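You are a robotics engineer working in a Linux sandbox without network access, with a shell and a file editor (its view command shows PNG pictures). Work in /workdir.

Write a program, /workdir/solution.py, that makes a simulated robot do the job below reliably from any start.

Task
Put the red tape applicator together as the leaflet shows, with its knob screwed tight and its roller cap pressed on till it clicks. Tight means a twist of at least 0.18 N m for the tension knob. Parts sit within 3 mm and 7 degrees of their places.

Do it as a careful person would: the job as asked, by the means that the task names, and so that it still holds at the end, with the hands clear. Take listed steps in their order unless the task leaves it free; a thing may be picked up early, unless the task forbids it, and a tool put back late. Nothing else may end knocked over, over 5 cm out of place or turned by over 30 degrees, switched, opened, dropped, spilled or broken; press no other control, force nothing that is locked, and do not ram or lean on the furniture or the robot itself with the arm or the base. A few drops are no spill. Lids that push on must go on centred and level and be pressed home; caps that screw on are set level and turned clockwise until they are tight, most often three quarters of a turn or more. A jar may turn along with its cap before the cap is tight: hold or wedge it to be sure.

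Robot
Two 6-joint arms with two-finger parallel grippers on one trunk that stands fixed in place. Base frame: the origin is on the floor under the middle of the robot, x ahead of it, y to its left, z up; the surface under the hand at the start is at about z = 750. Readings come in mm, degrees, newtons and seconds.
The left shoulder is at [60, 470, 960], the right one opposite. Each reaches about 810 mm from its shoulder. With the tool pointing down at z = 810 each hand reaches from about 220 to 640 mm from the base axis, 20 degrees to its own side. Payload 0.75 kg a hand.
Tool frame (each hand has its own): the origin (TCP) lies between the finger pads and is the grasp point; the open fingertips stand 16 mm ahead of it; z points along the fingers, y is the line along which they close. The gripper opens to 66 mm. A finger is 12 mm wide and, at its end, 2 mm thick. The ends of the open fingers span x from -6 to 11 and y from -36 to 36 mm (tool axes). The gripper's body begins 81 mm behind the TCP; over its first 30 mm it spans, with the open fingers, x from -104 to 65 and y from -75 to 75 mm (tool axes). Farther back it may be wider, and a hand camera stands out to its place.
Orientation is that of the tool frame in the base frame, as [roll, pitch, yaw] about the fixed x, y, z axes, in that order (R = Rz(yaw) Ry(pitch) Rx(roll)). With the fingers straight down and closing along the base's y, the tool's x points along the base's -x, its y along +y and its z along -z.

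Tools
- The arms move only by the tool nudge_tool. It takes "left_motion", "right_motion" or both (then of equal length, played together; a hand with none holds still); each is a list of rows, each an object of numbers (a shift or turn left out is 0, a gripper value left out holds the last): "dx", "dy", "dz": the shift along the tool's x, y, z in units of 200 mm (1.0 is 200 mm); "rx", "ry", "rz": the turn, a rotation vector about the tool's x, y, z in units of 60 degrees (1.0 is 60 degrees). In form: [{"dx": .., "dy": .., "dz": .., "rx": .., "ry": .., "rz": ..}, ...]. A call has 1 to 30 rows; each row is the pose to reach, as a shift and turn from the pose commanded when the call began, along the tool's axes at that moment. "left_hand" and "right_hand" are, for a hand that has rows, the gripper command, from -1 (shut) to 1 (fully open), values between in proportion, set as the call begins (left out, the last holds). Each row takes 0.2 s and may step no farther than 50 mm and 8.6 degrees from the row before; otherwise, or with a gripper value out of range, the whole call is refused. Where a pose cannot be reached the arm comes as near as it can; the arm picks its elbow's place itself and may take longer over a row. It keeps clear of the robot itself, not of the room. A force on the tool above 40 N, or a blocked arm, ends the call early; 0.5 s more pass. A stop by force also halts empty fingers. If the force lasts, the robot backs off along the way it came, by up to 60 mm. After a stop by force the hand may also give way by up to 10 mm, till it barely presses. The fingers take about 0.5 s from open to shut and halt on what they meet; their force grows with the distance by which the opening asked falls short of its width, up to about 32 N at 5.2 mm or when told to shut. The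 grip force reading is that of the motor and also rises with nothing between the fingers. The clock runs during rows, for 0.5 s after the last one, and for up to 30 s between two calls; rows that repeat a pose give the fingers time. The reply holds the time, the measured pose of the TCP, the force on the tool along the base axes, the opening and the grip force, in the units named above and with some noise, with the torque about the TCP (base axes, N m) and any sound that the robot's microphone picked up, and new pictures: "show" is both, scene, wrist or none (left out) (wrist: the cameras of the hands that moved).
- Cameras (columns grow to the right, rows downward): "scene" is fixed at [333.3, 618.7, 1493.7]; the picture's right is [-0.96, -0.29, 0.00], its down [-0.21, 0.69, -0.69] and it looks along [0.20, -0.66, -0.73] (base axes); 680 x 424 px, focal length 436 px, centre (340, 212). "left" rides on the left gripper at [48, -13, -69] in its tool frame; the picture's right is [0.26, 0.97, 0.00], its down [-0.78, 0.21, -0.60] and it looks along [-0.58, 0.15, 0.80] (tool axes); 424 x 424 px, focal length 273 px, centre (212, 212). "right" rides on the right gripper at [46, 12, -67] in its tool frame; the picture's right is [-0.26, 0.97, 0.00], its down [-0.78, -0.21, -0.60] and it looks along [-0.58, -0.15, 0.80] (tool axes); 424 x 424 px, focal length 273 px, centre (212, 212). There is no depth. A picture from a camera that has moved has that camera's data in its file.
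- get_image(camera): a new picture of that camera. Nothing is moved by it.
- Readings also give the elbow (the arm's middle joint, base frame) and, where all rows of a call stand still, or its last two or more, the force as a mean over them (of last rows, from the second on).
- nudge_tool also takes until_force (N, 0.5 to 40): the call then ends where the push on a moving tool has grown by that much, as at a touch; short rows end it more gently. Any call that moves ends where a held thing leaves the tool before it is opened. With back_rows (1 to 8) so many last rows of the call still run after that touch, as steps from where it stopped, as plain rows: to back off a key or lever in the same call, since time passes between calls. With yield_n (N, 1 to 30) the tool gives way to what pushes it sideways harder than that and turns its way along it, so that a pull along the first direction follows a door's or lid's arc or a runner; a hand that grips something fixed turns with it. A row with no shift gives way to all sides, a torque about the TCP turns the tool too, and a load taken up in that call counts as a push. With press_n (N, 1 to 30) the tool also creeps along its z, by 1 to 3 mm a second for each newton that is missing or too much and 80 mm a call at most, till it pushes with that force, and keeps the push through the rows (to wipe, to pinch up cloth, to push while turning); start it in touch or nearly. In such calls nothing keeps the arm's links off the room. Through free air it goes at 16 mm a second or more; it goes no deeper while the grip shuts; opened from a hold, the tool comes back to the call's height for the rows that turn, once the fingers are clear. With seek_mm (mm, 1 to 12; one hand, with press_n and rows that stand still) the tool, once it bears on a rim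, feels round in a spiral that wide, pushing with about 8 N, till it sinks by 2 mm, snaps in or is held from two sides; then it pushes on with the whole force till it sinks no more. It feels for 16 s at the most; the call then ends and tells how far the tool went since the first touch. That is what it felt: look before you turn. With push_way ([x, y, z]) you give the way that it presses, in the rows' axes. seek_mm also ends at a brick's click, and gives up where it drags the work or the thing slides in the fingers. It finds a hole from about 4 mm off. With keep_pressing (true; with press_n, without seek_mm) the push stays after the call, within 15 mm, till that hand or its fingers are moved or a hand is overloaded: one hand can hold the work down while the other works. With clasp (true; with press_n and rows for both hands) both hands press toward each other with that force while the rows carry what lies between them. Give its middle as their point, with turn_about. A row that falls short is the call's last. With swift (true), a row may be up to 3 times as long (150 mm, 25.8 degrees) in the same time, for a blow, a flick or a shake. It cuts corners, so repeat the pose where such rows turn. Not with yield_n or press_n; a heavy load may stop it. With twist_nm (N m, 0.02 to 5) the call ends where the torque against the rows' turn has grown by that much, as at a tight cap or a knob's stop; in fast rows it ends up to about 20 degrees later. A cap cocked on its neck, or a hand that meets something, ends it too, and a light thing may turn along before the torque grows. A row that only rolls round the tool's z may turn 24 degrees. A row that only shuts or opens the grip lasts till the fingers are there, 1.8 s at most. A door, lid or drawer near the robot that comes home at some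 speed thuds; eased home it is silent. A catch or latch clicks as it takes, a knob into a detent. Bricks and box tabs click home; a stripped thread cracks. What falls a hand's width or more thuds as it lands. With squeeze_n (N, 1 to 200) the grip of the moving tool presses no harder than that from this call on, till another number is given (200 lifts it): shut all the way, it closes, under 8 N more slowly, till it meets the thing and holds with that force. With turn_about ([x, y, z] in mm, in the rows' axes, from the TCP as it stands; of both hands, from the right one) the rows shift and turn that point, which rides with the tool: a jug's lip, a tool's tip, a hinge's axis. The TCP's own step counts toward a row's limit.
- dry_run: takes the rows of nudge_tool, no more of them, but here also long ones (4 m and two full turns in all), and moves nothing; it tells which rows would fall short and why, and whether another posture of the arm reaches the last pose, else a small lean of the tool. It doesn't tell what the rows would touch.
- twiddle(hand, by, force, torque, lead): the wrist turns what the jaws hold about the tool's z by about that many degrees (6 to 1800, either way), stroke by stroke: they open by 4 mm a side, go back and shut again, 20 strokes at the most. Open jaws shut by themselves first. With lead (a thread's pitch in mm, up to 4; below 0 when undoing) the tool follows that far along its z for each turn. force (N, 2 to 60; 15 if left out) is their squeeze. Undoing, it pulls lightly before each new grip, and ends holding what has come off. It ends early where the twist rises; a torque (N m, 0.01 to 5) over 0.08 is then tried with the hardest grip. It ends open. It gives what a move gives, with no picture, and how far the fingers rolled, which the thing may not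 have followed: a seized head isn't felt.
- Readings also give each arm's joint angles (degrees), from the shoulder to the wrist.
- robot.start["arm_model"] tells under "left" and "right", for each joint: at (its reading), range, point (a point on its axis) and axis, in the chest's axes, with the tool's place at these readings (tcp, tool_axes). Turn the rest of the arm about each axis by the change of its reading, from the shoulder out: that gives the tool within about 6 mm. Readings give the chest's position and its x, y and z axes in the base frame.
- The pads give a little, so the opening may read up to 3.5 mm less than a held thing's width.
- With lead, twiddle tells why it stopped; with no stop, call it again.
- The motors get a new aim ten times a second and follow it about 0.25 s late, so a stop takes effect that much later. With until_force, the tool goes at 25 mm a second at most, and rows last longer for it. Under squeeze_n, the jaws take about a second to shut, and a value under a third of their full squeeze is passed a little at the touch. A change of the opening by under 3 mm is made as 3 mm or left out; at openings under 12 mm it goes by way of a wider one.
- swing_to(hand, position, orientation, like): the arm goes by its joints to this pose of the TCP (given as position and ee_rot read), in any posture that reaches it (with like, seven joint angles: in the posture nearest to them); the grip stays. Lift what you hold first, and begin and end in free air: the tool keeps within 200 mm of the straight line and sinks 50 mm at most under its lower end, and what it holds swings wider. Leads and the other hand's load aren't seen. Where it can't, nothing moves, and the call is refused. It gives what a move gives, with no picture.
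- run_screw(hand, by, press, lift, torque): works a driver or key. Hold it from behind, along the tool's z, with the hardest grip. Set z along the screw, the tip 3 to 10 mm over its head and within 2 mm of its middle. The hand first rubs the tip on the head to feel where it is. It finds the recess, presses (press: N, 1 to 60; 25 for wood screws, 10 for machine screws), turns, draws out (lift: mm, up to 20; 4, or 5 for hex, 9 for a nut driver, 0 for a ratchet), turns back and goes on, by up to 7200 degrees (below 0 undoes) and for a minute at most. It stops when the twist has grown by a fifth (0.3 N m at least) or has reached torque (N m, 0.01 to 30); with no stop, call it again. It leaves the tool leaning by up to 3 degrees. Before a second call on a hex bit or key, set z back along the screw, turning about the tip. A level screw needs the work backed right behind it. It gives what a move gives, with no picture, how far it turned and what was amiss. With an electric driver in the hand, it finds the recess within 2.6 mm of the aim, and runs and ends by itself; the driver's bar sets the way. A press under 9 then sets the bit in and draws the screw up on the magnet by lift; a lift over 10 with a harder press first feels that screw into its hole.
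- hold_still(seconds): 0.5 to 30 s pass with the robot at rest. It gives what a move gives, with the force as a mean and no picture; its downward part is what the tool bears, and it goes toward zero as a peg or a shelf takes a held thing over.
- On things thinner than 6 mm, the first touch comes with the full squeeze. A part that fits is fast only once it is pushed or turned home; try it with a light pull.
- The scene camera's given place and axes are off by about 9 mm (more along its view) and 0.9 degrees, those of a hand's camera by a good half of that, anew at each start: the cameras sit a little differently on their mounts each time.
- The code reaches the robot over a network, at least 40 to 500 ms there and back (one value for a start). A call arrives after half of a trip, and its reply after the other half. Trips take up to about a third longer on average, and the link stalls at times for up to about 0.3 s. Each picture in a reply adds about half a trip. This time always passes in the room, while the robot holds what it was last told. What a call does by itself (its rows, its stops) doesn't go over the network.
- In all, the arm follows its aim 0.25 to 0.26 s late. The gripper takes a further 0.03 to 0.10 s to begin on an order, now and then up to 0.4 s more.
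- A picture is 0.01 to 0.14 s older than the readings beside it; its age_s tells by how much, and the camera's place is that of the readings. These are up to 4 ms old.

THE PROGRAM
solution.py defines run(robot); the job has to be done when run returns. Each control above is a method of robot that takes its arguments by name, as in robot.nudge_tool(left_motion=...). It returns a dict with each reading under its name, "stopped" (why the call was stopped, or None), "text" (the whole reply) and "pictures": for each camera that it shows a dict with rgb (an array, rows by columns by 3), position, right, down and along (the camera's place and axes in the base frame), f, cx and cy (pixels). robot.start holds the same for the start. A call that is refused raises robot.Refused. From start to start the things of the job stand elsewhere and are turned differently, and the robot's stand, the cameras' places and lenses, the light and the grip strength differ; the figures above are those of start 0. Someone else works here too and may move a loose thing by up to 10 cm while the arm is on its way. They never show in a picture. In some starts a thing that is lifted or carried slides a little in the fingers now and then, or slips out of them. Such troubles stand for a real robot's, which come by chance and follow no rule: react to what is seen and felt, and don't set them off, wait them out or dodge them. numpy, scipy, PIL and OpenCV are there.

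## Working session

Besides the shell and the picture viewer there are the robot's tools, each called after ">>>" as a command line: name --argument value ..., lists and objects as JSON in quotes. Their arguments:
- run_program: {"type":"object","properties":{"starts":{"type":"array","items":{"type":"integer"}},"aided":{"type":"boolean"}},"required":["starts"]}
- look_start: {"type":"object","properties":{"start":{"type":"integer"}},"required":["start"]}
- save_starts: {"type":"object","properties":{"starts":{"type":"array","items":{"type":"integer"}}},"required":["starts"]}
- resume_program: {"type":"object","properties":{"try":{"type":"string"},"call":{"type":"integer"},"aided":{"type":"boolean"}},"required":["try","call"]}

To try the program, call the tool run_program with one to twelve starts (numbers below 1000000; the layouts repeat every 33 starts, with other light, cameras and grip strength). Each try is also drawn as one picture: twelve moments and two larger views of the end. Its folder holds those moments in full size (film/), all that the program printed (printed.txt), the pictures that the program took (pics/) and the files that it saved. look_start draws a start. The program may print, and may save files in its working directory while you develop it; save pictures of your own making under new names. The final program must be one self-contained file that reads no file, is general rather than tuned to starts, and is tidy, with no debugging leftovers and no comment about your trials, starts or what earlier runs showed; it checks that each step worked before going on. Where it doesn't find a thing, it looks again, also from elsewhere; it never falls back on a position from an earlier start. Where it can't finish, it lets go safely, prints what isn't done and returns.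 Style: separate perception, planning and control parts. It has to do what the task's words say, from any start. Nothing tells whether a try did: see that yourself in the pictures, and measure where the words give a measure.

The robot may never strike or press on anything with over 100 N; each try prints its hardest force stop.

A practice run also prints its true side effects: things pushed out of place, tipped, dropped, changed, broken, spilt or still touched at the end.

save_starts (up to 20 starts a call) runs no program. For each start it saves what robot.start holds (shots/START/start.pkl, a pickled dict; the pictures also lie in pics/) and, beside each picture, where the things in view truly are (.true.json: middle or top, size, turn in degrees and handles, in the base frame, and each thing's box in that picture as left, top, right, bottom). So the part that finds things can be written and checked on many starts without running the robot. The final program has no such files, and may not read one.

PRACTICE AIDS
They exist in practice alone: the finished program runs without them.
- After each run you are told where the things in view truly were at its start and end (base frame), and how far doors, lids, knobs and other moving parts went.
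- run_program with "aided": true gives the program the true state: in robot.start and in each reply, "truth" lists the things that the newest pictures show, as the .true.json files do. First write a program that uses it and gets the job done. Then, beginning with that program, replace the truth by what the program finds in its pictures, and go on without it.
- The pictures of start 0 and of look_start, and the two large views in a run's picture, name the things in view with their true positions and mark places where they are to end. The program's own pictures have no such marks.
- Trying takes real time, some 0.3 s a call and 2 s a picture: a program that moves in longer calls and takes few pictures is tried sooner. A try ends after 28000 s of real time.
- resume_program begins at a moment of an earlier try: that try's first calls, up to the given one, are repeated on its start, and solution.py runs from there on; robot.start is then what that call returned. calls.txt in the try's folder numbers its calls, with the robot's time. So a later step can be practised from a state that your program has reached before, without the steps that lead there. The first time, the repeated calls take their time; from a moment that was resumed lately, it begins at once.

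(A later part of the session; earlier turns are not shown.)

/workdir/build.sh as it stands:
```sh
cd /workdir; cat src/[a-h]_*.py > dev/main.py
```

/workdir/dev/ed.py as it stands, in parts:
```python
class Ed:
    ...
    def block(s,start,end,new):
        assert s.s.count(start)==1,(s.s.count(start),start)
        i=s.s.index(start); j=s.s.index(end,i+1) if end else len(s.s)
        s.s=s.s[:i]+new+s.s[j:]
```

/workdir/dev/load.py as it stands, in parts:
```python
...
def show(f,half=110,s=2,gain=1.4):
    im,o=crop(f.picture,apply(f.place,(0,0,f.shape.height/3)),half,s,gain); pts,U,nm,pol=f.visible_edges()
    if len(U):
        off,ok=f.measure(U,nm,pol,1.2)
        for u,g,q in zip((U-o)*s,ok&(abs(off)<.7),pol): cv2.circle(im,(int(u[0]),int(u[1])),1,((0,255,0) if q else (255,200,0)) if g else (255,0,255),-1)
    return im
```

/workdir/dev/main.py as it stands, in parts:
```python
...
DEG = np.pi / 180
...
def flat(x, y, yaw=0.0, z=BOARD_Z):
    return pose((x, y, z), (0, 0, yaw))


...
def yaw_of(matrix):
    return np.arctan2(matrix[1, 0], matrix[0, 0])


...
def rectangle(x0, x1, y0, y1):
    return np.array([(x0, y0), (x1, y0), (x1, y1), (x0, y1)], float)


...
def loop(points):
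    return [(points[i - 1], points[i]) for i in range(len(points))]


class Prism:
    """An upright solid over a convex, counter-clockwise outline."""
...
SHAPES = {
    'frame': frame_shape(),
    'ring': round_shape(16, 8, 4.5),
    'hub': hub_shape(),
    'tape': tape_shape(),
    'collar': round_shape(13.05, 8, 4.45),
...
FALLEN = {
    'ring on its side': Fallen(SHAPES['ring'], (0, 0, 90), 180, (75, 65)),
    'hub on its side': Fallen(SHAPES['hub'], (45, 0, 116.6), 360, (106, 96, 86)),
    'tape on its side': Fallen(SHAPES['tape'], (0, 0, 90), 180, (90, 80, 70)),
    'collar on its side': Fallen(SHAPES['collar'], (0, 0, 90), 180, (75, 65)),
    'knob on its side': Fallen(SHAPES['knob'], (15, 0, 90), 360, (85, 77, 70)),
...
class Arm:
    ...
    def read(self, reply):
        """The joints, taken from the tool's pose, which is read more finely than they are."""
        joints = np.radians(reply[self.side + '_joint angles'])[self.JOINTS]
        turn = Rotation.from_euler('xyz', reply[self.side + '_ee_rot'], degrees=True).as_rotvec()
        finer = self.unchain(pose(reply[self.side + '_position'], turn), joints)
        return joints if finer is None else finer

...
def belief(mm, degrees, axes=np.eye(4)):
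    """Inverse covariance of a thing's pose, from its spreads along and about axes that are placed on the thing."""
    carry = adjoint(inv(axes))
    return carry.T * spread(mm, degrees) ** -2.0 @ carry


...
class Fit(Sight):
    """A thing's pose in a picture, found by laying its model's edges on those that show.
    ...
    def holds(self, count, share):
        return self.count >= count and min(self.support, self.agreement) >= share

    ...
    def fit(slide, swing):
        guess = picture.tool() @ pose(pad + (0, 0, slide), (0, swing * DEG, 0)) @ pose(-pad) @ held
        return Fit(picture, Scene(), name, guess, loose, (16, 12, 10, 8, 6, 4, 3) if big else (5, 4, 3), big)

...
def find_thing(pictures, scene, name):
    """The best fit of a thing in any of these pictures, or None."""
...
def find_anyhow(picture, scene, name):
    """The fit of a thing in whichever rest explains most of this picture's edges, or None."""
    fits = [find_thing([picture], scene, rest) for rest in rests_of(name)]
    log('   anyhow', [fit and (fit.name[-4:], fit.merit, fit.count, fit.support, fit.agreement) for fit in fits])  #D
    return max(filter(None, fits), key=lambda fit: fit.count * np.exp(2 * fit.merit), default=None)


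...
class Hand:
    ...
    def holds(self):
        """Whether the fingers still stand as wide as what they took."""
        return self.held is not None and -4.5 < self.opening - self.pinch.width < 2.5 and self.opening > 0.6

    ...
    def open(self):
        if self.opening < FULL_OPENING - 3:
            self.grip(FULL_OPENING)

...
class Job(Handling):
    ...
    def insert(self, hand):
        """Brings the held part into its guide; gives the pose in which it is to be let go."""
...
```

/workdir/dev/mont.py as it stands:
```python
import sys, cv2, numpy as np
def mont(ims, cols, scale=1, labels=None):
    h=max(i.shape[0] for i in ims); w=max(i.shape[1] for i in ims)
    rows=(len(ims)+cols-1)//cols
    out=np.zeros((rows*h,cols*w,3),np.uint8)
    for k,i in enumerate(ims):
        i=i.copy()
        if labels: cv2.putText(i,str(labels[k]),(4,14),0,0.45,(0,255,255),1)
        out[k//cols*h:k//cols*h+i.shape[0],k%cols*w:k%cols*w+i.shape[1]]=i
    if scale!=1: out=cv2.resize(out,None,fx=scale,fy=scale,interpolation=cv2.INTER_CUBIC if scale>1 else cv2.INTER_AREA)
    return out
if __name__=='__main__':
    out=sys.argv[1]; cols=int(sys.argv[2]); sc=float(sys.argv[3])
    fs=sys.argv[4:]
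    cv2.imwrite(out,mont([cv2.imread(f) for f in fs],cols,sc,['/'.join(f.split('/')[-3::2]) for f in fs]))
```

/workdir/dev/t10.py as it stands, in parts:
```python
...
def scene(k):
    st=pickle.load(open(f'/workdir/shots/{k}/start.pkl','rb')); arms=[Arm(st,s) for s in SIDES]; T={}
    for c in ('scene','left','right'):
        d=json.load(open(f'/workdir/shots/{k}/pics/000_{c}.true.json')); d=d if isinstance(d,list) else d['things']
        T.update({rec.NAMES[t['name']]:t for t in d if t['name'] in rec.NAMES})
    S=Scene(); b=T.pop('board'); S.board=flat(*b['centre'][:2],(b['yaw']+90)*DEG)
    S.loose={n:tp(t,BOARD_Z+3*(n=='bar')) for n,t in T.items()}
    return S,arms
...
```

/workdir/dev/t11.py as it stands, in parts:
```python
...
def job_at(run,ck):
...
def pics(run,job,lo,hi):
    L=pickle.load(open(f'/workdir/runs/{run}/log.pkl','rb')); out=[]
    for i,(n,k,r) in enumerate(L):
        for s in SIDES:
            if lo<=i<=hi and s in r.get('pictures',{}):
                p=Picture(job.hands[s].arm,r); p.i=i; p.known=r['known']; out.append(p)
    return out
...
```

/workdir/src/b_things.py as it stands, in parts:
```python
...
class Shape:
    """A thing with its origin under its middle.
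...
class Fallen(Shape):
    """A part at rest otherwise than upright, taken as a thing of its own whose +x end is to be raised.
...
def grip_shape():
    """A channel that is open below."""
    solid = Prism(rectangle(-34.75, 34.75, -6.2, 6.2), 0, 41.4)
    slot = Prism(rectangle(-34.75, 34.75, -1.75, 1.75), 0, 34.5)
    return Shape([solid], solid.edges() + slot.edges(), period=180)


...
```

```bash
cd /workdir && cat > final.sh <<'EOF'
cd /workdir; sh build.sh; grep -v '#D$' dev/main.py > solution.py; python3 -m pyflakes solution.py 2>/dev/null; python3 -c "import ast;ast.parse(open('solution.py').read())"; wc -l solution.py
EOF
cat > devmode.sh <<'EOF'
cd /workdir; sh build.sh; cp dev/harness.py solution.py
EOF
sh final.sh; grep -n "log(\|keep(\|truth\|save(" solution.py; cat dev/sum.py; cat dev/l.sh; cat dev/exp.py; cat dev/rec.py; ls runs | tail -5
```

```text
2136 solution.py
623:    pixels, light = picture.project(points - shifts[:, None]), np.log(picture.smooth(1.5).max(2) + 12)
629:        image, least = (np.log(grey + 12), 0.15) if reach > 3 else (grey, 6)
639:    red, green, blue = np.log(picture.smooth(0.8) + 8).transpose(2, 0, 1)
1014:                cost -= leniency * np.log(weight)
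import sys,re,glob,os
for pat in sys.argv[1:]:
  for d in sorted(glob.glob(f'/workdir/runs/{pat}*')):
    if not os.path.exists(d+'/out.txt'): continue
    L=open(d+'/out.txt').read().splitlines(); print('==',os.path.basename(d),L[-1]); cur=None; out=[]
    for l in L:
        w=l.split()
        if not w: continue
        if 'MOUNT' in l:
            cur=dict(n=w[2],i=w[0],feel=0,hop=0,after=[],x=[],tilt=[]); out.append(cur)
        elif 'Error' in l or 'File' in l or 'Trouble' in l: print('   ',l[:150])
        elif cur is None:
            if 'search' in l or 'SETBACK' in l: print('   ',l[:120])
        elif ' feel ' in l: cur['feel']+=1
        elif ' guide ' in l: cur['hop']+=1
        elif ' after ' in l: cur['after'].append(re.sub(r' T\[.*','',l.split('after ')[1]))
        elif ' take ' in l: cur['tilt'].append(w[2][:3]+w[3][0].upper()+w[5][:-3])
        elif ' tight ' in l: cur['tight']=w[3]
        elif 'SETBACK' in l or 'stopped' in l: cur['x'].append(w[0]+' '+' '.join(w[1:])[:70])
        elif ' search ' in l: cur['tilt'].append('?'+w[2][:3])
        elif ' heard ' in l: cur['tilt'].append('<'+w[2]+'>')
        elif 'sits False' in l: cur['x'].append('NOT SITTING')
    ok=[]
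    for c in out:
        if c['x'] or len(c['after'])!=1 or '-v' in os.environ.get('V',''): print('  ',c['i'],c['n'],' '.join(c['tilt']),'feel',c['feel'],'hop',c['hop'],c.get('tight',''),'|'.join(c['after']),c['x'])
        else: ok.append(f"{c['n']}:{','.join(t[3:] if t[:3]==c['n'][:3] else t for t in c['tilt'])}"+(f" f{c['feel']}" if c['feel']>1 else '')+(f" H{c['hop']}" if c['hop']>1 else '')+(' T'+c['tight'] if 'tight' in c else ''))
    print('   ok',' | '.join(ok))
d=$(ls -d /workdir/runs/* | tail -1); echo $d; cut -c1-${2:-170} $d/out.txt | grep -v -E "settle|brace|tight|guide|lower|  turn|  knob \[|press" | head -${1:-50}
def experiment(job,main,limit):
    from main import DEG
    main.TIGHTENING_TORQUE=limit; main.ATTEMPTS=1
    h=job.hands['left']; h.pinch=main.PINCHES['knob'][0]; h.hold=h.pinch.hold(0)
    old=main.Job.tighten
    def tighten(s,hand,drag):
        ok=old(s,hand,drag); main.log('drag',drag)
        for way in (-1,1):
            for k in range(8):
                hand.follow([hand.target-way*main.np.r_[0,0,0,0,0,1.5*DEG]]*1)
                main.log('hyst',way,hand.aim[5]/DEG,hand.joints[5]/DEG,hand.torque)
        return ok
    main.Job.tighten=tighten
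    job.persist(job.mount,'knob')
def probe(job,main):
    import re, itertools
    from main import np,DEG,pointing,untwist,inv,spread,apply,HAND_OUTLINE,flat
    h=job.hands['right']; back=inv(h.arm.chain(h.aim)[0])
    row=lambda P: dict(zip(('dx','dy','dz','rx','ry','rz'),map(float,untwist(back@P)/spread(200,60))))
    for (tilt,head,roll),y,z in itertools.product(((0,0,0),(35,0,0),(35,0,90),(35,30,0),(0,90,0)),(0,-100,-200,-300),(780,880)):
        P=[pointing((x,y,z),head*DEG,tilt*DEG)@flat(0,0,roll*DEG,0) for x in (400,100)]
        try: t=h.robot.dry_run(right_motion=[row(p) for p in P])['text']
        except Exception as e: t=str(e)
        m=re.findall(r'row (\d): ([^;]*); short by ([\d.]+) mm and ([\d.]+)',t)
        if m and m[-1][0]=='2':
            Q=main.pose((float(m[-1][2]),0,0))@P[1]; pts=apply(Q,HAND_OUTLINE); k=np.hypot(*pts[:,:2].T).argmin()
            main.log(tilt,head,roll,y,z,m[-1][1][-22:],m[-1][3],'x',Q[0,3],'minx',pts[:,0].min(),'r',np.hypot(*pts[k,:2]),pts[k])
        else: main.log(tilt,head,roll,y,z,t[:150].replace('\n',' '))
def land(job,main):
    from main import np,DEG,pointing,pose,up,eased,apply,azimuth,TIP
    rng=np.random.default_rng(0)
    for side,spot,tilt in (('left',(405,50),28),('left',(300,-20),0),('right',(400,-30),0)):
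        h=job.use(job.hands[side].arm); a=azimuth(h.arm,spot); P=pointing((*spot,900),a,tilt*DEG); job.go(h,P)
        tang=np.array([-np.sin(a),np.cos(a),0]); rad=np.array([np.cos(a),np.sin(a),0]); B=np.array([rad,tang,(0,0,1)])
        for name,way in (('V1',[(0,3),(0,7),(0,10),(0,9),(0,7),(0,4.5),(0,2),(0,.6),(0,0)]),
                         ('V2',[(2,3),(5,7),(6,10),(4,9),(2,7),(.7,4.5),(0,2),(0,.6),(0,0)]),
                         ('V3',[(3,6),(7,14),(8,20),(6,18),(3,13),(1,7),(0,2),(0,0)])):
            E=[];Dr=[]
            for k in range(7):
                G=pose(rng.uniform(-1.5,1.5,3)*(1,1,0))@P; q=h.target; path=[]
                for t,z in way: q=h.reach(pose(tang*t+(0,0,z))@G,q); path.append(q)
                h.follow(path+path[-1:]); e=B@(h.place-G)[:3,3]
                h.slide(up(-5)@G,3); E.append(e); Dr.append(B@(h.place-up(-5)@G)[:3,3]-e)
            main.log(side,spot,name,'mean',np.mean(E[1:],0),'sd',np.std(E[1:],0),'drift',np.mean(Dr[1:],0),'sd',np.std(Dr[1:],0))
def drop(job,main,tilt,height,roll=0,yaw=0):
    """lets the held part fall over on a free spot, then goes on with that part only"""
    from main import np,DEG,pose,up,inv,apply,SHAPES,Relief,side_spots,flat,azimuth,pointing,BOARD_Z,Trouble
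    h=next(h for h in job.hands.values() if h.held); name,held=h.held
    spots,pr=side_spots(job.scene,'tape' if h.side=='left' else 'grip',job.scene.loose['frame'],h.place[:2,3])
    for s,yaw in main.product(spots[::24],(yaw,30,-30,60,-60,90,-90)):
        tool=pointing((0,0,0),azimuth(h.arm,s[:3,3])+yaw*DEG,tilt*DEG,roll*DEG); c=apply(tool@held,SHAPES[name].corners)
        tool[:3,3]=s[:3,3]-(*c.mean(0)[:2],c[:,2].min()-height)
        j=h.arm.solve(tool)
        if j is not None and h.arm.solve(up(80)@tool) is not None and 300<h.arm.stretch(tool)<570 and abs(j[4])>15*DEG and abs(j[3])<70*DEG: break
    job.go(h,tool); main.log('DROP',name,tool[:3,3])
    try: h.grip(h.opening+30)
    except Trouble: pass
    vars(job).setdefault("knob_twists",[])
    for g in job.hands.values(): job.withdraw(g)
    job.persist(job.mount,name)
def one(job,main):
    """goes on with the next part only"""
    vars(job).setdefault('knob_twists',[])
    for h in job.hands.values(): job.withdraw(h)
    job.persist(job.mount,next(n for n in main.SEATS if n not in job.done))
"""dev: wraps the robot and records all replies"""
import pickle, sys, numpy as np
NAMES={'applicator frame':'frame','brake ring':'ring','tape hub':'hub','parcel tape':'tape','pressure collar':'collar','tension knob':'knob','press roller':'roller','roller cap':'cap','tear bar':'bar','palm grip':'grip','slotted holder':'holder','applicator board':'board'}
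class Rec:
    def __init__(s,r):
        s._r=r; s.Refused=r.Refused; s.start=r.start; s.log=[('start',{},r.start)]; s.truth={}; s.up(r.start); s.tag=''
    def up(s,r):
        for t in r.get('truth') or []:
            if t['name'] in NAMES: s.truth[NAMES[t['name']]]=t
        r['known']=dict(s.truth)
    def __getattr__(s,n):
        f=getattr(s._r,n)
        def g(**k):
            r=f(**k); s.up(r); r['tag']=s.tag; s.log.append((n,k,r)); return r
        return g
    def save(s,f='log.pkl'): pickle.dump(s.log,open(f,'wb'))
038_start29
039_start29
040_start29
041_start29
042_start29
```

>>> run_program --starts '[58,65]'

```text
start 58: the program ran to its end; ended at 1066 s after 488 calls; force stops 0; side effects: none; picture: runs/043_start58/film.png
truly, at the start (base frame, mm): applicator frame middle [446.0, 124.0, 799.0], turned -90.0 degrees; brake ring middle [279.0, 204.0, 762.0], turned 60.0 degrees; tape hub middle [489.0, 317.0, 784.0], turned 17.0 degrees; parcel tape middle [361.0, 427.0, 782.0], turned -102.0 degrees; pressure collar middle [554.0, 126.0, 762.0], turned 157.0 degrees; press roller middle [554.0, -111.0, 785.0], turned 60.0 degrees; palm grip middle [547.0, -27.0, 779.0], turned 91.0 degrees; tension knob middle [358.0, 116.0, 766.0], turned 154.0 degrees; applicator board middle [405.0, 130.0, 754.0], turned -90.0 degrees; applicator leaflet middle [729.0, 324.0, 883.0], turned -99.0 degrees; marker pen middle [555.0, 625.0, 759.0], turned 7.0 degrees
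truly, at the end (base frame, mm): applicator frame middle [325.0, -39.0, 799.0], turned -93.0 degrees; tape hub middle [315.0, -13.0, 795.0], turned -2.0 degrees; parcel tape middle [314.0, -13.0, 796.0], turned -144.0 degrees; pressure collar middle [315.0, -12.0, 826.0], turned 117.0 degrees; press roller middle [332.0, -97.0, 788.0], turned 76.0 degrees; tear bar middle [363.0, -112.0, 791.0], turned -93.0 degrees; palm grip middle [376.0, -20.0, 801.0], turned 87.0 degrees; tension knob middle [315.0, -12.0, 838.0], turned 95.0 degrees; applicator board middle [405.0, 130.0, 754.0], turned -90.0 degrees; marker pen middle [555.0, 625.0, 759.0], turned 7.0 degrees; slotted holder middle [465.0, -105.0, 768.0], turned -90.0 degrees
truly, parts that move: used tissue carton first short base flap turns from 90 (shut) to 0 (open) degrees: -8.8 at the start, -8.8 to -8.8 on the way, -8.8 at the end; flat cup carton first short base flap turns from 90 (shut) to 0 (open) degrees: 0.1 at the start, 0.1 to 0.1 on the way, 0.1 at the end; flat biscuit carton first short base flap turns from 90 (shut) to 0 (open) degrees: 0.1 at the start, 0.1 to 0.1 on the way, 0.1 at the end; flat tea carton first short base flap turns from 90 (shut) to 0 (open) degrees: 0.1 at the start, 0.1 to 0.1 on the way, 0.1 at the end; flat cup carton second long base flap turns from 90 (shut) to 0 (open) degrees: 0 at the start, 0 to 0 on the way, 0 at the end; flat sock carton first short base flap turns from 90 (shut) to 0 (open) degrees: 0 at the start, 0 to 0 on the way, 0 at the end; used tissue carton first long base flap turns from 90 (shut) to 0 (open) degrees: -9.8 at the start, -9.8 to -9.8 on the way, -9.8 at the end; flat sock carton first long base flap turns from 90 (shut) to 0 (open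) degrees: 0 at the start, 0 to 0 on the way, 0 at the end
All parts are mounted.

start 65: the program ran to its end; ended at 1168 s after 503 calls; force stops 0; side effects: none; picture: runs/043_start65/film.png
truly, at the start (base frame, mm): applicator frame middle [470.0, 96.0, 799.0], turned 97.0 degrees; brake ring middle [301.0, 178.0, 762.0], turned 3.0 degrees; tape hub middle [418.0, 272.0, 784.0], turned -32.0 degrees; parcel tape middle [300.0, 421.0, 782.0], turned -164.0 degrees; pressure collar middle [465.0, 384.0, 762.0], turned 62.0 degrees; press roller middle [584.0, -91.0, 785.0], turned 134.0 degrees; tear bar middle [491.0, -126.0, 792.0], turned -88.0 degrees; palm grip middle [357.0, -203.0, 779.0], turned -137.0 degrees; tension knob middle [310.0, 93.0, 766.0], turned 105.0 degrees; roller cap middle [390.0, -29.0, 765.0], turned -28.0 degrees; slotted holder middle [492.0, -126.0, 768.0], turned -88.0 degrees; applicator board middle [425.0, 107.0, 754.0], turned -88.0 degrees; applicator leaflet middle [758.0, 212.0, 883.0], turned -98.0 degrees; marker pen middle [555.0, 575.0, 759.0], turned 7.0 degrees; new tape roll middle [555.0, 665.0, 774.0], turned -90.0 degrees
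truly, at the end (base frame, mm): applicator frame middle [335.0, -37.0, 799.0], turned -95.0 degrees; tape hub middle [327.0, -10.0, 795.0], turned -97.0 degrees; parcel tape middle [326.0, -10.0, 796.0], turned 150.0 degrees; pressure collar middle [327.0, -10.0, 826.0], turned 7.0 degrees; press roller middle [341.0, -95.0, 788.0], turned 148.0 degrees; tear bar middle [371.0, -110.0, 791.0], turned -95.0 degrees; palm grip middle [387.0, -19.0, 801.0], turned -95.0 degrees; tension knob middle [326.0, -10.0, 838.0], turned 62.0 degrees; roller cap middle [341.0, -95.0, 822.0], turned -24.0 degrees; marker pen middle [555.0, 575.0, 759.0], turned 7.0 degrees; applicator board middle [426.0, 107.0, 754.0], turned -88.0 degrees; slotted holder middle [493.0, -126.0, 768.0], turned -88.0 degrees; new tape roll middle [555.0, 665.0, 774.0], turned -90.0 degrees
truly, parts that move: used tissue carton first short base flap turns from 90 (shut) to 0 (open) degrees: -8.8 at the start, -8.8 to -8.8 on the way, -8.8 at the end; flat cup carton first short base flap turns from 90 (shut) to 0 (open) degrees: 0.1 at the start, 0.1 to 0.1 on the way, 0.1 at the end; flat sock carton first short base flap turns from 90 (shut) to 0 (open) degrees: 0 at the start, 0 to 0 on the way, 0 at the end; flat biscuit carton first short base flap turns from 90 (shut) to 0 (open) degrees: 0.1 at the start, 0.1 to 0.1 on the way, 0.1 at the end; flat cup carton second long base flap turns from 90 (shut) to 0 (open) degrees: 0 at the start, 0 to 0 on the way, 0 at the end; flat sock carton second long base flap turns from 90 (shut) to 0 (open) degrees: -0 at the start, -0 to -0 on the way, -0 at the end; used tissue carton second long base flap turns from 90 (shut) to 0 (open) degrees: -0 at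 the start, -0 to -0 on the way, -0 at the end; used tissue carton first long base flap turns from 90 (shut) to 0 (open) degrees: -9.8 at the start, -9.8 to -9.8 on the way, -9.8 at the end
All parts are mounted.
```

View /workdir/runs/043_start58/film.png

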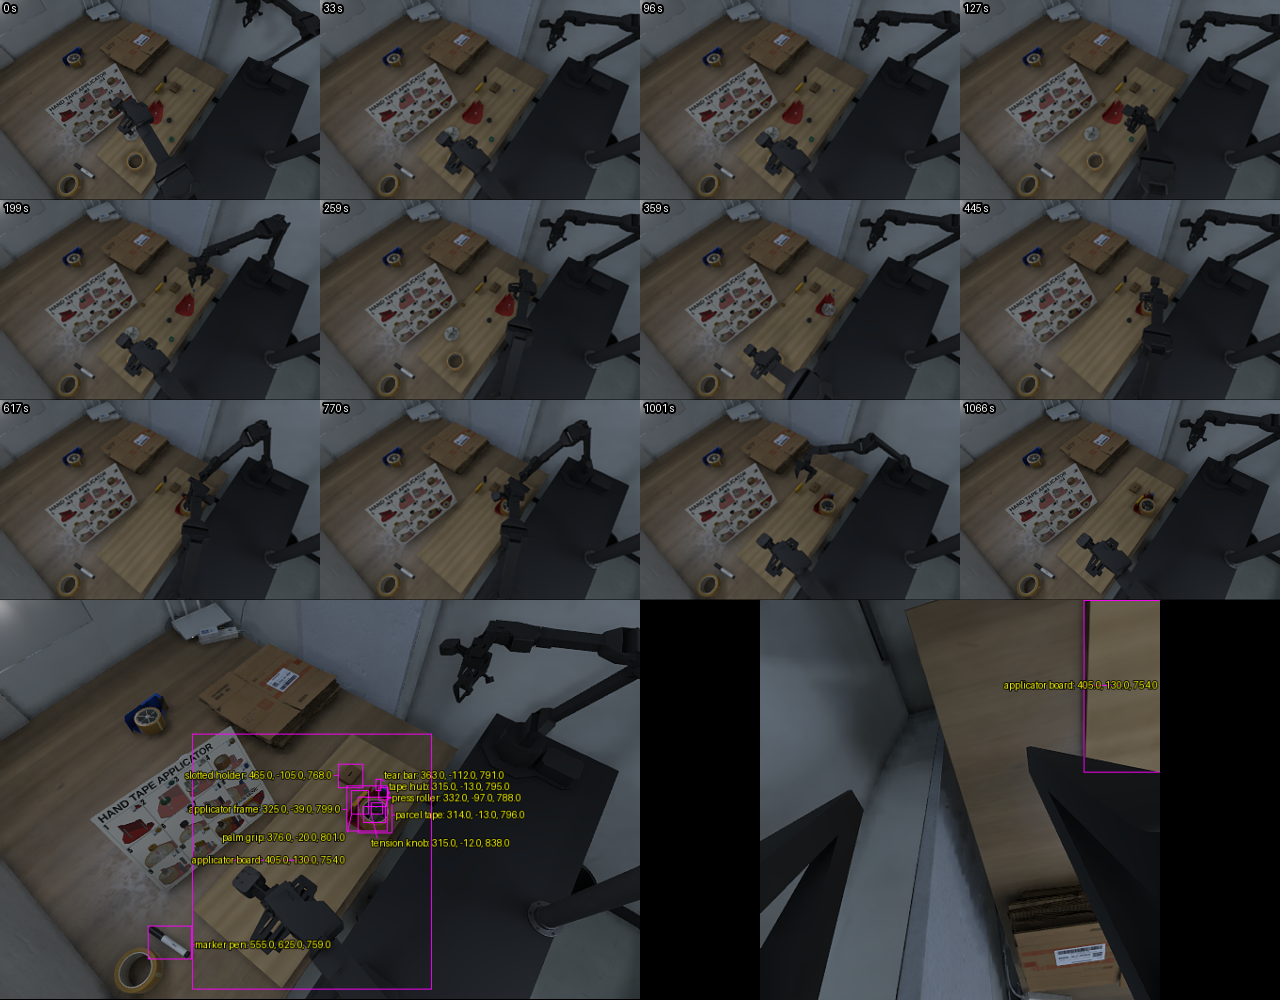

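```bash
cd /workdir; cp solution.py dev/final_043.py; ls runs/043_start58 runs/043_start58/film; du -sh runs; df -h /workdir | tail -1; cat dev/t11.py dev/t53.py dev/t55.py
```

```text
runs/043_start58:
calls.txt
film
film.png
pics
printed.txt
solution.py

runs/043_start58/film:
00_0s.png
01_33s.png
02_96s.png
03_127s.png
04_199s.png
05_259s.png
06_359s.png
07_445s.png
08_617s.png
09_770s.png
10_1001s.png
11_1066s.png
4.9G	runs
/dev/vda        252G  6.5G   75G   8% /
from load import *
import main
def job_at(run,ck):
    class U(pickle.Unpickler):
        def persistent_load(s,i): return None
        def find_class(s,m,n):
            if n=='Refused': return Exception
            return super().find_class(m,n)
    job=U(open(f'/workdir/runs/{run}/ck_{ck}.pkl','rb')).load()[0]
    for k,v in vars(Scene()).items(): vars(job.scene).setdefault(k,v)
    return job
def pics(run,job,lo,hi):
    L=pickle.load(open(f'/workdir/runs/{run}/log.pkl','rb')); out=[]
    for i,(n,k,r) in enumerate(L):
        for s in SIDES:
            if lo<=i<=hi and s in r.get('pictures',{}):
                p=Picture(job.hands[s].arm,r); p.i=i; p.known=r['known']; out.append(p)
    return out
if __name__=='__main__':
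    job=job_at('018_start3',336); sc=job.scene; sc.loose['frame']=flat(381.6,-4.6,-90*DEG)
    for p in pics('018_start3',job,325,400):
        t=time.time(); f=find_frame(p,sc); g=locate(p,sc,'frame',(381.6,-4.6))
        print(p.i,[x and (x.place[:3,3].round(1),round(yaw_of(x.place)/DEG),x.count,round(x.support,2),round(x.agreement,2)) for x in (f,g)],round(time.time()-t,1))
    t=time.time(); v=clearest_views(p.foreseen(opening=66,held=None),sc,flat(400,0,0,830)@pointing((0,0,0),0.7,0.3),[('frame',(*PIN,PIN_TOP))]); print(len(v),v[0],time.time()-t)
from t11 import *
main.log=lambda *a:None
run=sys.argv[1]; job=job_at(sys.argv[2],int(sys.argv[3])); pt=np.array(list(map(float,sys.argv[4].split(',')))); half=float(sys.argv[5]); lo,hi=map(int,sys.argv[6:8])
ims=[]
for p in pics(run,job,lo,hi):
    q=apply(inv(p.camera()),pt); u=p.project(q)
    if q[2]>0 and p.shows(u,p.covered()&False):
        im,_=crop(p,pt,min(int(half*p.focal/norm(q)),200),1,1.3); ims.append(cv2.resize(im,(300,300),interpolation=cv2.INTER_CUBIC))
cv2.imwrite('/workdir/v/a.jpg',mont(ims[:8],4))
from t11 import *
main.log=lambda *a: print([f and (f[0],round(f[1],2),f[2],round(f[4],2),round(np.log(f[2])+2*f[1],2)) for f in a[1]])
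job=job_at('032_start29',242)
for p in pics('041_start29',job,12,72):
    if p.opening>40: print(p.i+242,end=' '); find_anyhow(p,job.scene,'knob')
```

```bash
cd /workdir && sh devmode.sh; for d in runs/0[23]*; do [ -f $d/out.txt ] && grep -H SETBACK $d/out.txt | head -4 | sed 's/runs\///; s/\/out.txt//' | cut -c1-110; done | grep -v -E "^03[3-9]" | tail -60; ls runs | cut -c1-3 | uniq -c | tail -26 | tr '\n' ' '
```

```text
022_start5:407 SETBACK the knob is not between the fingers
023_start5:259 SETBACK row 13 steps farther than a row can; nothing moved
024_start5:366 SETBACK the knob is not between the fingers
026_start11:106 SETBACK the ring is not between the fingers
026_start11:118 SETBACK the ring is not between the fingers
026_start11:132 SETBACK the ring is not between the fingers
026_start11:146 SETBACK the ring is not between the fingers
026_start12:195 SETBACK the frame is not where it was
026_start14:105 SETBACK the ring is not between the fingers
026_start14:117 SETBACK the ring is not between the fingers
026_start14:132 SETBACK the ring is not between the fingers
026_start14:144 SETBACK the ring is not between the fingers
026_start7:405 SETBACK the frame is not where it was
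026_start7:445 SETBACK the frame is not where it was
026_start8:221 SETBACK the frame is not where it was
026_start8:231 SETBACK the frame is not where it was
026_start8:235 SETBACK the frame is not where it was
026_start8:450 SETBACK the roller does not go down
027_start14:402 SETBACK the cap cannot be reached
027_start14:403 SETBACK the cap cannot be reached
027_start14:403 SETBACK the cap cannot be reached
027_start14:403 SETBACK the cap cannot be reached
027_start15:471 SETBACK the bar does not go down
027_start15:485 SETBACK the bar does not go down
027_start15:512 SETBACK the seat of the grip cannot be reached
027_start16:161 SETBACK the hub is not between the fingers
027_start16:197 SETBACK the hub is not to be seen
027_start16:259 SETBACK the hub is not to be seen
027_start16:284 SETBACK the hub is not where it was seen
029_start25:58 SETBACK no free way for the hand
029_start28:254 SETBACK no free way for the hand
029_start29:168 SETBACK the frame has been moved
029_start31:244 SETBACK something holds the hand up
029_start31:254 SETBACK something holds the hand up
029_start31:264 SETBACK something holds the hand up
029_start31:274 SETBACK something holds the hand up
032_start21:386 SETBACK something holds the hand up
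032_start25:315 SETBACK something holds the hand up
032_start25:362 SETBACK the knob is not where it was
032_start25:385 SETBACK the knob is not between the fingers
032_start25:416 SETBACK the knob is not where it was
032_start28:162 SETBACK the hub is not between the fingers
032_start28:409 SETBACK something holds the hand up
032_start31:518 SETBACK the grip is not between the fingers
032_start31:523 SETBACK the grip cannot be reached
032_start31:524 SETBACK the grip cannot be reached
032_start31:525 SETBACK the grip cannot be reached
032_start32:405 SETBACK the knob is not where it was
      2 018       4 019       1 020       1 021       1 022       1 023       1 024       1 025       8 026       6 027       1 028      12 029       1 030       1 031       6 032       1 033       1 034       1 035       1 036       1 037       1 038       1 039       1 040       1 041       1 042       2 043 
```

```bash
cd /workdir && cut -c1-170 runs/042_start29/out.txt | grep -E "seen|search|take|anyhow|set down" | head -30; cat dev/ed.py; cat dev/load.py | head -40
```

```text
468    anyhow (None (side 3.89 166 0.99 0.99) None)
468   search grip [495.5 -372.5 758.0] (grip on its side [489.7 -394.5 758.9] 25.64 None) T[489 -393 758 y26 t90]
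468  take holder right tilt 0.00 price 1.40 [518.2 -307.0 758.0]
471   seen holder ([517.8 -307.3 757.7] 88.79 237 0.69 0.76) T[517 -306 758 y-91 t0]
483   set down [0.6 -0.4 0.2]
486  take grip on its side right tilt 28.00 price 7.11 [489.7 -394.5 758.0]
488    anyhow (None (side 3.87 140 0.99 0.99) None)
488   seen grip on its side ([489.4 -394.4 759.4] 25.56 140 0.99 0.99) None
503   set down [1.7 0.9 1.3]
508    anyhow (None None ( end 2.82 83 0.69 0.66))
508   search grip on its side [481.7 -399.1 758.0] (grip on its end [476.1 -400.1 757.8] 105.93 None) None
508  take grip on its end right tilt 28.00 price 6.78 [476.1 -400.1 758.0]
510    anyhow ((grip 2.20 135 0.57 0.57) (side 2.25 243 0.64 0.47) ( end 3.53 238 0.97 0.84))
510   seen grip on its end ([475.3 -400.6 757.9] 104.40 238 0.97 0.84) None
526   set down [-0.4 -1.5 0.4]
531    anyhow ((grip 3.09 97 0.91 0.69) None ( end 2.42 103 0.57 0.56))
531   search grip on its end [439.6 -401.5 758.0] (grip [470.2 -395.1 757.2] 15.60 None) None
531  take grip right tilt 21.00 price 3.44 [470.2 -395.1 758.0]
533    anyhow ((grip 3.70 240 0.96 0.93) None ( end 1.80 279 0.56 0.30))
533   seen grip ([469.3 -394.6 759.7] 15.19 240 0.96 0.93) T[469 -392 758 y16 t180]
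543   seen frame ([428.4 14.3 758.5] -128.24 260 0.92 0.89) T[424 15 758 y-128 t0]
633   seen frame ([435.4 14.6 758.9] -131.33 260 0.96 0.87) T[431 16 758 y-131 t0]
723   set down [1.9 1.6 0.7]
726  take grip right tilt 14.00 price 4.13 [361.9 -118.4 758.0]
728    anyhow ((grip 3.57 253 0.92 0.89) None ( end 1.79 295 0.57 0.31))
728   seen grip ([363.1 -116.2 759.5] 45.32 253 0.92 0.89) T[360 -116 758 y46 t180]
741   set down [1.0 1.7 2.3]
744  take grip right tilt 14.00 price 4.28 [361.0 -118.3 758.0]
746    anyhow ((grip 3.51 257 0.90 0.88) None None)
746   seen grip ([361.0 -117.9 759.6] 74.95 257 0.90 0.88) T[358 -117 758 y75 t180]
class Ed:
    def __init__(s,name): s.p='/workdir/src/'+[f for f in __import__('os').listdir('/workdir/src') if f.startswith(name)][0]; s.s=open(s.p).read()
    def __enter__(s): return s
    def __exit__(s,t,*a):
        if t is None: open(s.p,'w').write(s.s)
    def __call__(s,a,b,n=1):
        assert s.s.count(a)==n,(s.s.count(a),a)
        s.s=s.s.replace(a,b)
    def block(s,start,end,new):
        assert s.s.count(start)==1,(s.s.count(start),start)
        i=s.s.index(start); j=s.s.index(end,i+1) if end else len(s.s)
        s.s=s.s[:i]+new+s.s[j:]
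import os,sys,pickle,time; sys.path.insert(0,'/workdir/dev')
from main import *
from mont import mont
np.set_printoptions(precision=2,suppress=True,linewidth=170)
def load(run):
    L=pickle.load(open(f'/workdir/runs/{run}/log.pkl','rb')); f=f'/workdir/runs/{run}/cal.pkl'
    arms={s:Arm(L[0][2],s) for s in SIDES}
    P=[]
    for i,(n,k,r) in enumerate(L):
        for s in SIDES:
            if s in r.get('pictures',{}):
                p=Picture(arms[s],r); p.tag=r.get('tag',''); p.known=r['known']; p.i=i; P.append(p)
    if not os.path.exists(f):
        c=Calibration(arms.values())
        for a in arms.values(): a.mount=fit_mount(Picture(a,L[0][2]))[0]
        for p in P:
            if p.tag in('survey','cal'):
                ft=find_frame(p)
                if ft: c.add(ft)
        pickle.dump({s:(a.errors,a.mount) for s,a in arms.items()},open(f,'wb'))
    cal=pickle.load(open(f,'rb'))
    for s,a in arms.items(): a.errors,a.mount=cal[s]
    for s,a in arms.items(): a.board_tone=board_tone([p for p in P if p.tag=='survey' and p.arm is a])
    # gauge: truth -> calibrated world, from the frame
    p=[p for p in P if p.tag=='cal'][-1]; ft=find_frame(p); G=np.eye(4)
    if ft: G=flat(*ft.place[:2,3],yaw_of(ft.place))@inv(tp(p.known['frame']))
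    G[:3,:3]=np.eye(3) if ft is None else rot((0,0,0)); 
    if ft: G[:2,3]=ft.place[:2,3]-p.known['frame']['centre'][:2]
    for p in P: p.at={n:G@tp(t,BOARD_Z+(3 if n=='bar' else 0)) for n,t in p.known.items()}
    return P
def tp(t,z=BOARD_Z): return flat(*t['centre'][:2],t['yaw']*DEG,z)
def crop(p,pt,half=60,s=3,gain=1.3):
    u=p.project(apply(inv(p.camera()),pt)); x,y=np.clip(u.astype(int)-half,0,424-2*half)
    im=cv2.resize(np.clip(p.raw[y:y+2*half,x:x+2*half,::-1]*gain,0,255).astype(np.uint8),None,fx=s,fy=s,interpolation=cv2.INTER_CUBIC)
    return im,np.array([x,y])

def show(f,half=110,s=2,gain=1.4):
    im,o=crop(f.picture,apply(f.place,(0,0,f.shape.height/3)),half,s,gain); pts,U,nm,pol=f.visible_edges()
    if len(U):
        off,ok=f.measure(U,nm,pol,1.2)
```

```bash
cd /workdir && cat > /tmp/e.py <<'EOF'
import sys; sys.path.insert(0,'/workdir/dev')
from ed import Ed
with Ed('b') as r:
    r("""    'grip on its end': Fallen(SHAPES['grip'], (0, 0, 90), 360, (90, 80, 70)),
""","""    'grip on its end': Fallen(SHAPES['grip'], (0, 0, 90), 360, (90, 80, 70)),
    'grip on its head': Fallen(SHAPES['grip'], (0, 0, 180), 180, (90, 80, 70)),
""")
with Ed('e') as r:
    r("""        ('grip on its end', (0, 0, 32), 12.4))},""","""        ('grip on its end', (0, 0, 32), 12.4),
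        ('grip on its head', (-18, 0, 12), 12.4))},""")
with Ed('d') as r:
    r("""        if score > 0.25 and fresh and len(fits) < tries and all(fit.agreement < 0.9 for fit in fits):
            fits.append(Fit(picture, scene, name, place, prior, coarse))
            fits[-1].merit = score + fits[-1].support + 2 * fits[-1].agreement
    fits = [fit for fit in fits if (fit.holds(100, 0.68) if name == 'frame' else fit.count > 14 and fit.support > 0.55)]
    return max(fits, key=lambda fit: fit.merit, default=None)
""","""        settled = name not in FALLEN and any(fit.agreement >= 0.9 for fit in fits)
        if score > 0.25 and fresh and len(fits) < tries and not settled:
            fits.append(Fit(picture, scene, name, place, prior, coarse))
            fits[-1].merit = score + fits[-1].support + 2 * fits[-1].agreement
    fits = [fit for fit in fits if (fit.holds(100, 0.68) if name == 'frame' else fit.count > 14 and fit.support > 0.55)]
    log('      ', name, [(round(yaw_of(f.place) / DEG), f.count, f.merit, f.agreement) for f in fits]) if name in FALLEN and 0 else 0  #D
    return max(fits, key=evidence if name in FALLEN else lambda fit: fit.merit, default=None)
""")
    r("""def locate(picture""",'''def evidence(fit):
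    """Ranks the ways in which one thing may rest: the more of the picture's edges a fit explains, the better."""
    return np.log(fit.count) + 2 * fit.merit


def locate(picture''')
    r("key=lambda fit: fit.count * np.exp(2 * fit.merit), default=None)","key=evidence, default=None)")
EOF
python3 /tmp/e.py && sh build.sh && cat > dev/t56.py <<'EOF'
from t11 import *
main.log=lambda *a: print([f and (f[0],round(f[1],2),f[2],round(f[4],2),round(np.log(f[2])+2*f[1],2)) for f in a[1]],end=' ')
job=job_at('032_start29',460); job.scene.loose['holder']=flat(517,-270,0); job.scene.loose.pop('holder')
for p in pics('042_start29',job,0,300):
    if p.i+460 in (468,488,508,510,531,533,728,746):
        print(p.i+460,end=' '); f=find_anyhow(p,job.scene,'grip'); print(f.name,round(yaw_of(f.place)/DEG)); cv2.imwrite(f'/tmp/g{p.i+460}.jpg',show(f,60,3,1.3))
cv2.imwrite('/workdir/v/a.jpg',mont([cv2.imread(f'/tmp/g{i}.jpg') for i in (468,488,508,510,531,533,728,746)],4))
EOF
cd dev && OMP_NUM_THREADS=1 python3 t56.py
```

```text
468 [None, ('side', np.float64(3.89), 166, np.float64(0.99), np.float64(12.9)), None, None] grip on its side 26
488 [None, ('side', np.float64(3.87), 140, np.float64(0.99), np.float64(12.69)), None, None] grip on its side 26
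508 [None, None, (' end', np.float64(2.82), 83, np.float64(0.66), np.float64(10.05)), None] grip on its end 106
510 [('grip', np.float64(2.2), 135, np.float64(0.57), np.float64(9.31)), ('side', np.float64(2.25), 243, np.float64(0.47), np.float64(9.98)), (' end', np.float64(3.53), 238, np.float64(0.84), np.float64(12.53)), ('head', np.float64(1.99), 219, np.float64(0.47), np.float64(9.36))] grip on its end 104
531 [('grip', np.float64(3.09), 97, np.float64(0.69), np.float64(10.75)), None, (' end', np.float64(2.41), 109, np.float64(0.55), np.float64(9.51)), ('head', np.float64(2.91), 150, np.float64(0.61), np.float64(10.82))] grip on its head 15
533 [('grip', np.float64(3.7), 240, np.float64(0.93), np.float64(12.88)), None, (' end', np.float64(1.76), 311, np.float64(0.27), np.float64(9.25)), ('head', np.float64(3.15), 357, np.float64(0.66), np.float64(12.17))] grip 15
728 [('grip', np.float64(3.57), 253, np.float64(0.89), np.float64(12.68)), None, (' end', np.float64(1.76), 345, np.float64(0.29), np.float64(9.36)), ('head', np.float64(3.05), 364, np.float64(0.64), np.float64(12.01))] grip 45
746 [('grip', np.float64(3.51), 257, np.float64(0.88), np.float64(12.56)), None, None, ('head', np.float64(2.79), 373, np.float64(0.57), np.float64(11.51))] grip 75
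```

View /workdir/v/a.jpg

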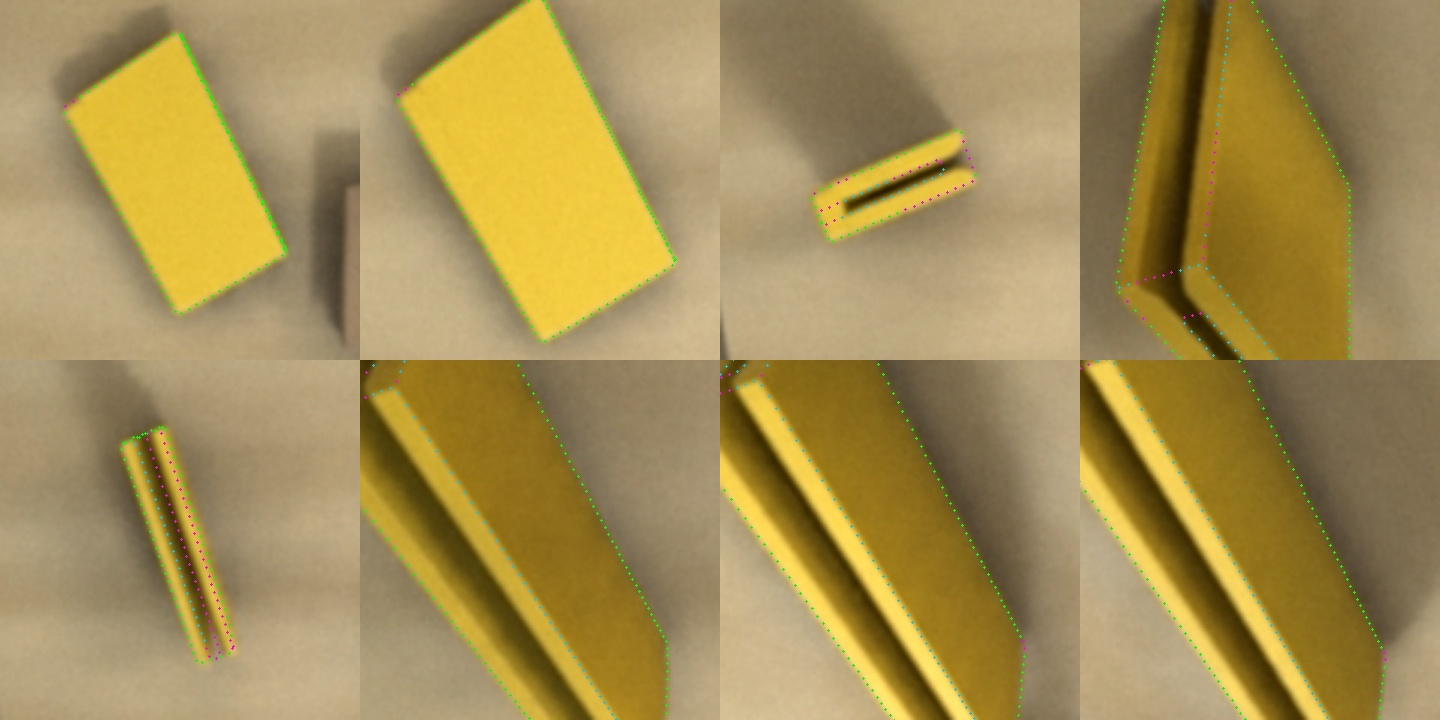

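```bash
cd /workdir && cat > /tmp/e.py <<'EOF'
import sys; sys.path.insert(0,'/workdir/dev')
from ed import Ed
with Ed('b') as r:
    r.block('def grip_shape():','def bar_shape','''def grip_shape(MOUTH=4.1, FLARE=3.5):
    """A channel that is open below, with a flared mouth."""
    solid = Prism(rectangle(-34.75, 34.75, -6.2, 6.2), 0, 41.4)
    slot = [(MOUTH, 0), (1.75, FLARE), (1.75, 34.5), (-1.75, 34.5), (-1.75, FLARE), (-MOUTH, 0)]
    near, far = (np.array([(x, y, z) for y, z in slot]) for x in (-34.75, 34.75))
    edges = loop(near)[1:] + loop(far)[1:] + [(near[0], far[0]), (near[-1], far[-1])]
    return Shape([solid], solid.edges() + edges, period=180)


''')
EOF
python3 /tmp/e.py && sh build.sh && cat > dev/t57.py <<'EOF'
from t11 import *
main.log=lambda *a:None
job=job_at('032_start29',460); job.scene.loose.pop('holder')
P={p.i+460:p for p in pics('042_start29',job,0,300)}
F={i:find_thing([P[i]],job.scene,'grip') for i in (533,728,746)}
for m in (3,3.3,3.6,3.9,4.2,4.5):
    g=grip_shape(m,3.5); SHAPES['grip on its head']=Fallen(g,(0,0,180),180,())
    print(m,[round(Fit(P[i],job.scene,'grip on its head',f.place,belief(2,1),()).agreement,2) for i,f in F.items()])
EOF
cd dev && OMP_NUM_THREADS=1 python3 t57.py;  OMP_NUM_THREADS=1 python3 t56.py | sed 's/np.float64//g'
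```

```text
3 [np.float64(0.91), np.float64(0.89), np.float64(0.9)]
3.3 [np.float64(0.86), np.float64(0.83), np.float64(0.88)]
3.6 [np.float64(0.7), np.float64(0.78), np.float64(0.76)]
3.9 [np.float64(0.64), np.float64(0.62), np.float64(0.61)]
4.2 [np.float64(0.62), np.float64(0.63), np.float64(0.61)]
4.5 [np.float64(0.61), np.float64(0.62), np.float64(0.61)]
468 [None, ('side', (3.89), 163, (0.99), (12.88)), None, None] grip on its side 26
488 [None, ('side', (3.85), 138, (0.98), (12.63)), None, None] grip on its side 26
508 [None, None, (' end', (3.15), 82, (0.8), (10.71)), None] grip on its end -74
510 [('grip', (2.2), 135, (0.57), (9.31)), ('side', (2.25), 241, (0.47), (9.98)), (' end', (3.49), 238, (0.82), (12.46)), ('head', (1.93), 219, (0.43), (9.24))] grip on its end 104
531 [('grip', (3.16), 98, (0.71), (10.91)), None, (' end', (2.38), 107, (0.55), (9.43)), ('head', (2.89), 150, (0.61), (10.79))] grip 16
533 [('grip', (3.67), 240, (0.92), (12.83)), None, (' end', (1.8), 308, (0.29), (9.32)), ('head', (3.1), 355, (0.63), (12.07))] grip 15
728 [('grip', (3.58), 253, (0.89), (12.69)), None, (' end', (1.78), 344, (0.3), (9.4)), ('head', (2.89), 359, (0.63), (11.66))] grip 45
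746 [('grip', (3.49), 255, (0.87), (12.52)), None, None, ('head', (2.7), 369, (0.56), (11.31))] grip 75
```

```bash
cd /workdir && sed -i 's/for m in (3,3.3,3.6,3.9,4.2,4.5)/for m in (2.4,2.6,2.8,3.0,3.1,3.2)/' dev/t57.py && cd dev && OMP_NUM_THREADS=1 python3 t57.py | sed 's/np.float64//g'; cd ..; sed -i 's/MOUTH=4.1, FLARE=3.5/MOUTH=3.0, FLARE=3.5/' src/b_things.py; sh build.sh; cd dev; OMP_NUM_THREADS=1 python3 t56.py | sed 's/np.float64//g'
```

```text
2.4 [(0.61), (0.59), (0.6)]
2.6 [(0.71), (0.71), (0.73)]
2.8 [(0.83), (0.76), (0.77)]
3.0 [(0.91), (0.89), (0.9)]
3.1 [(0.92), (0.91), (0.91)]
3.2 [(0.95), (0.91), (0.92)]
468 [None, ('side', (3.89), 164, (0.99), (12.89)), None, None] grip on its side 26
488 [None, ('side', (3.87), 138, (0.99), (12.67)), None, None] grip on its side 26
508 [None, None, (' end', (3.18), 82, (0.82), (10.76)), None] grip on its end -75
510 [('grip', (2.2), 135, (0.57), (9.31)), ('side', (2.23), 241, (0.46), (9.95)), (' end', (3.55), 305, (0.85), (12.82)), ('head', (1.84), 216, (0.39), (9.05))] grip on its end -76
531 [('grip', (3.16), 98, (0.71), (10.91)), None, (' end', (2.47), 108, (0.57), (9.63)), ('head', (3.2), 150, (0.75), (11.42))] grip on its head 16
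533 [('grip', (3.67), 240, (0.92), (12.83)), None, (' end', (1.81), 276, (0.3), (9.25)), ('head', (3.7), 355, (0.94), (13.26))] grip on its head 15
728 [('grip', (3.58), 252, (0.89), (12.69)), None, (' end', (1.69), 342, (0.27), (9.22)), ('head', (3.58), 361, (0.91), (13.05))] grip on its head 45
746 [('grip', (3.51), 254, (0.88), (12.56)), None, None, ('head', (3.56), 370, (0.91), (13.04))] grip on its head 75
```

```bash
cd /workdir && cat > /tmp/e.py <<'EOF'
import sys; sys.path.insert(0,'/workdir/dev')
from ed import Ed
with Ed('b') as r:
    r("def grip_shape(MOUTH=3.0, FLARE=3.5):","def grip_shape():")
    r("[(MOUTH, 0), (1.75, FLARE), (1.75, 34.5), (-1.75, 34.5), (-1.75, FLARE), (-MOUTH, 0)]","[(3.15, 0), (1.75, 3), (1.75, 34.5), (-1.75, 34.5), (-1.75, 3), (-3.15, 0)]")
EOF
python3 /tmp/e.py; for x in 027_start16:161 032_start28:162 032_start31:518; do r=${x%:*}; n=${x#*:}; echo == $x; awk -v n=$n '$1<=n+6 && $1>=n-16' runs/$r/out.txt | grep -v settle | cut -c1-150 | tail -9; done; grep -h "in hand" runs/03[2]*/out.txt runs/029*/out.txt | awk '{gsub(/[][]/,""); if ($9>1.5||$9<-1.5) print}' | wc -l
```

```text
== 027_start16:161
159   in hand [0.4 -0.1 -0.3] [1.3 -0.3 -1.0] 360 0.97 0.86 20.70
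159 ck put_on
161    stopped: stopped in row 21 (left hand): the held thing left the tool; the commanded pose is now the measured one
161 SETBACK the hub is not between the fingers
161 ck run
162 MOUNT hub
165   search hub [324.7 -26.4 758.0] None T[365 -47 725 y41 t115]
167   search hub [378.0 -68.7 758.0] [362.7 -26.5 756.6] T[365 -47 725 y41 t115]
167  take hub right tilt 0.00 price 0.87 [362.7 -26.5 758.0]
== 032_start28:162
159   gripped [0.1 0.3 0.3] 20.60
161   in hand [-0.1 -0.1 -0.5] [-0.2 -0.1 -0.0] 399 0.95 0.86 20.60
161 ck put_on
162    stopped: stopped in row 9 (left hand): the held thing left the tool; the commanded pose is now the measured one
162 SETBACK the hub is not between the fingers
162 ck run
164 MOUNT hub
166   search hub [546.7 153.7 758.0] [576.1 179.7 758.2] T[579 178 758 y125 t0]
166  take hub left tilt 7.00 price 2.07 [576.1 179.7 758.0]
== 032_start31:518
518 SETBACK the grip is not between the fingers
518 ck run
520 MOUNT grip
523   search grip [398.8 39.5 758.0] [399.9 40.2 759.6] T[405 43 780 y-125 t0]
523 SETBACK the grip cannot be reached
523 ck run
524 MOUNT grip
524 SETBACK the grip cannot be reached
524 ck run
19
```

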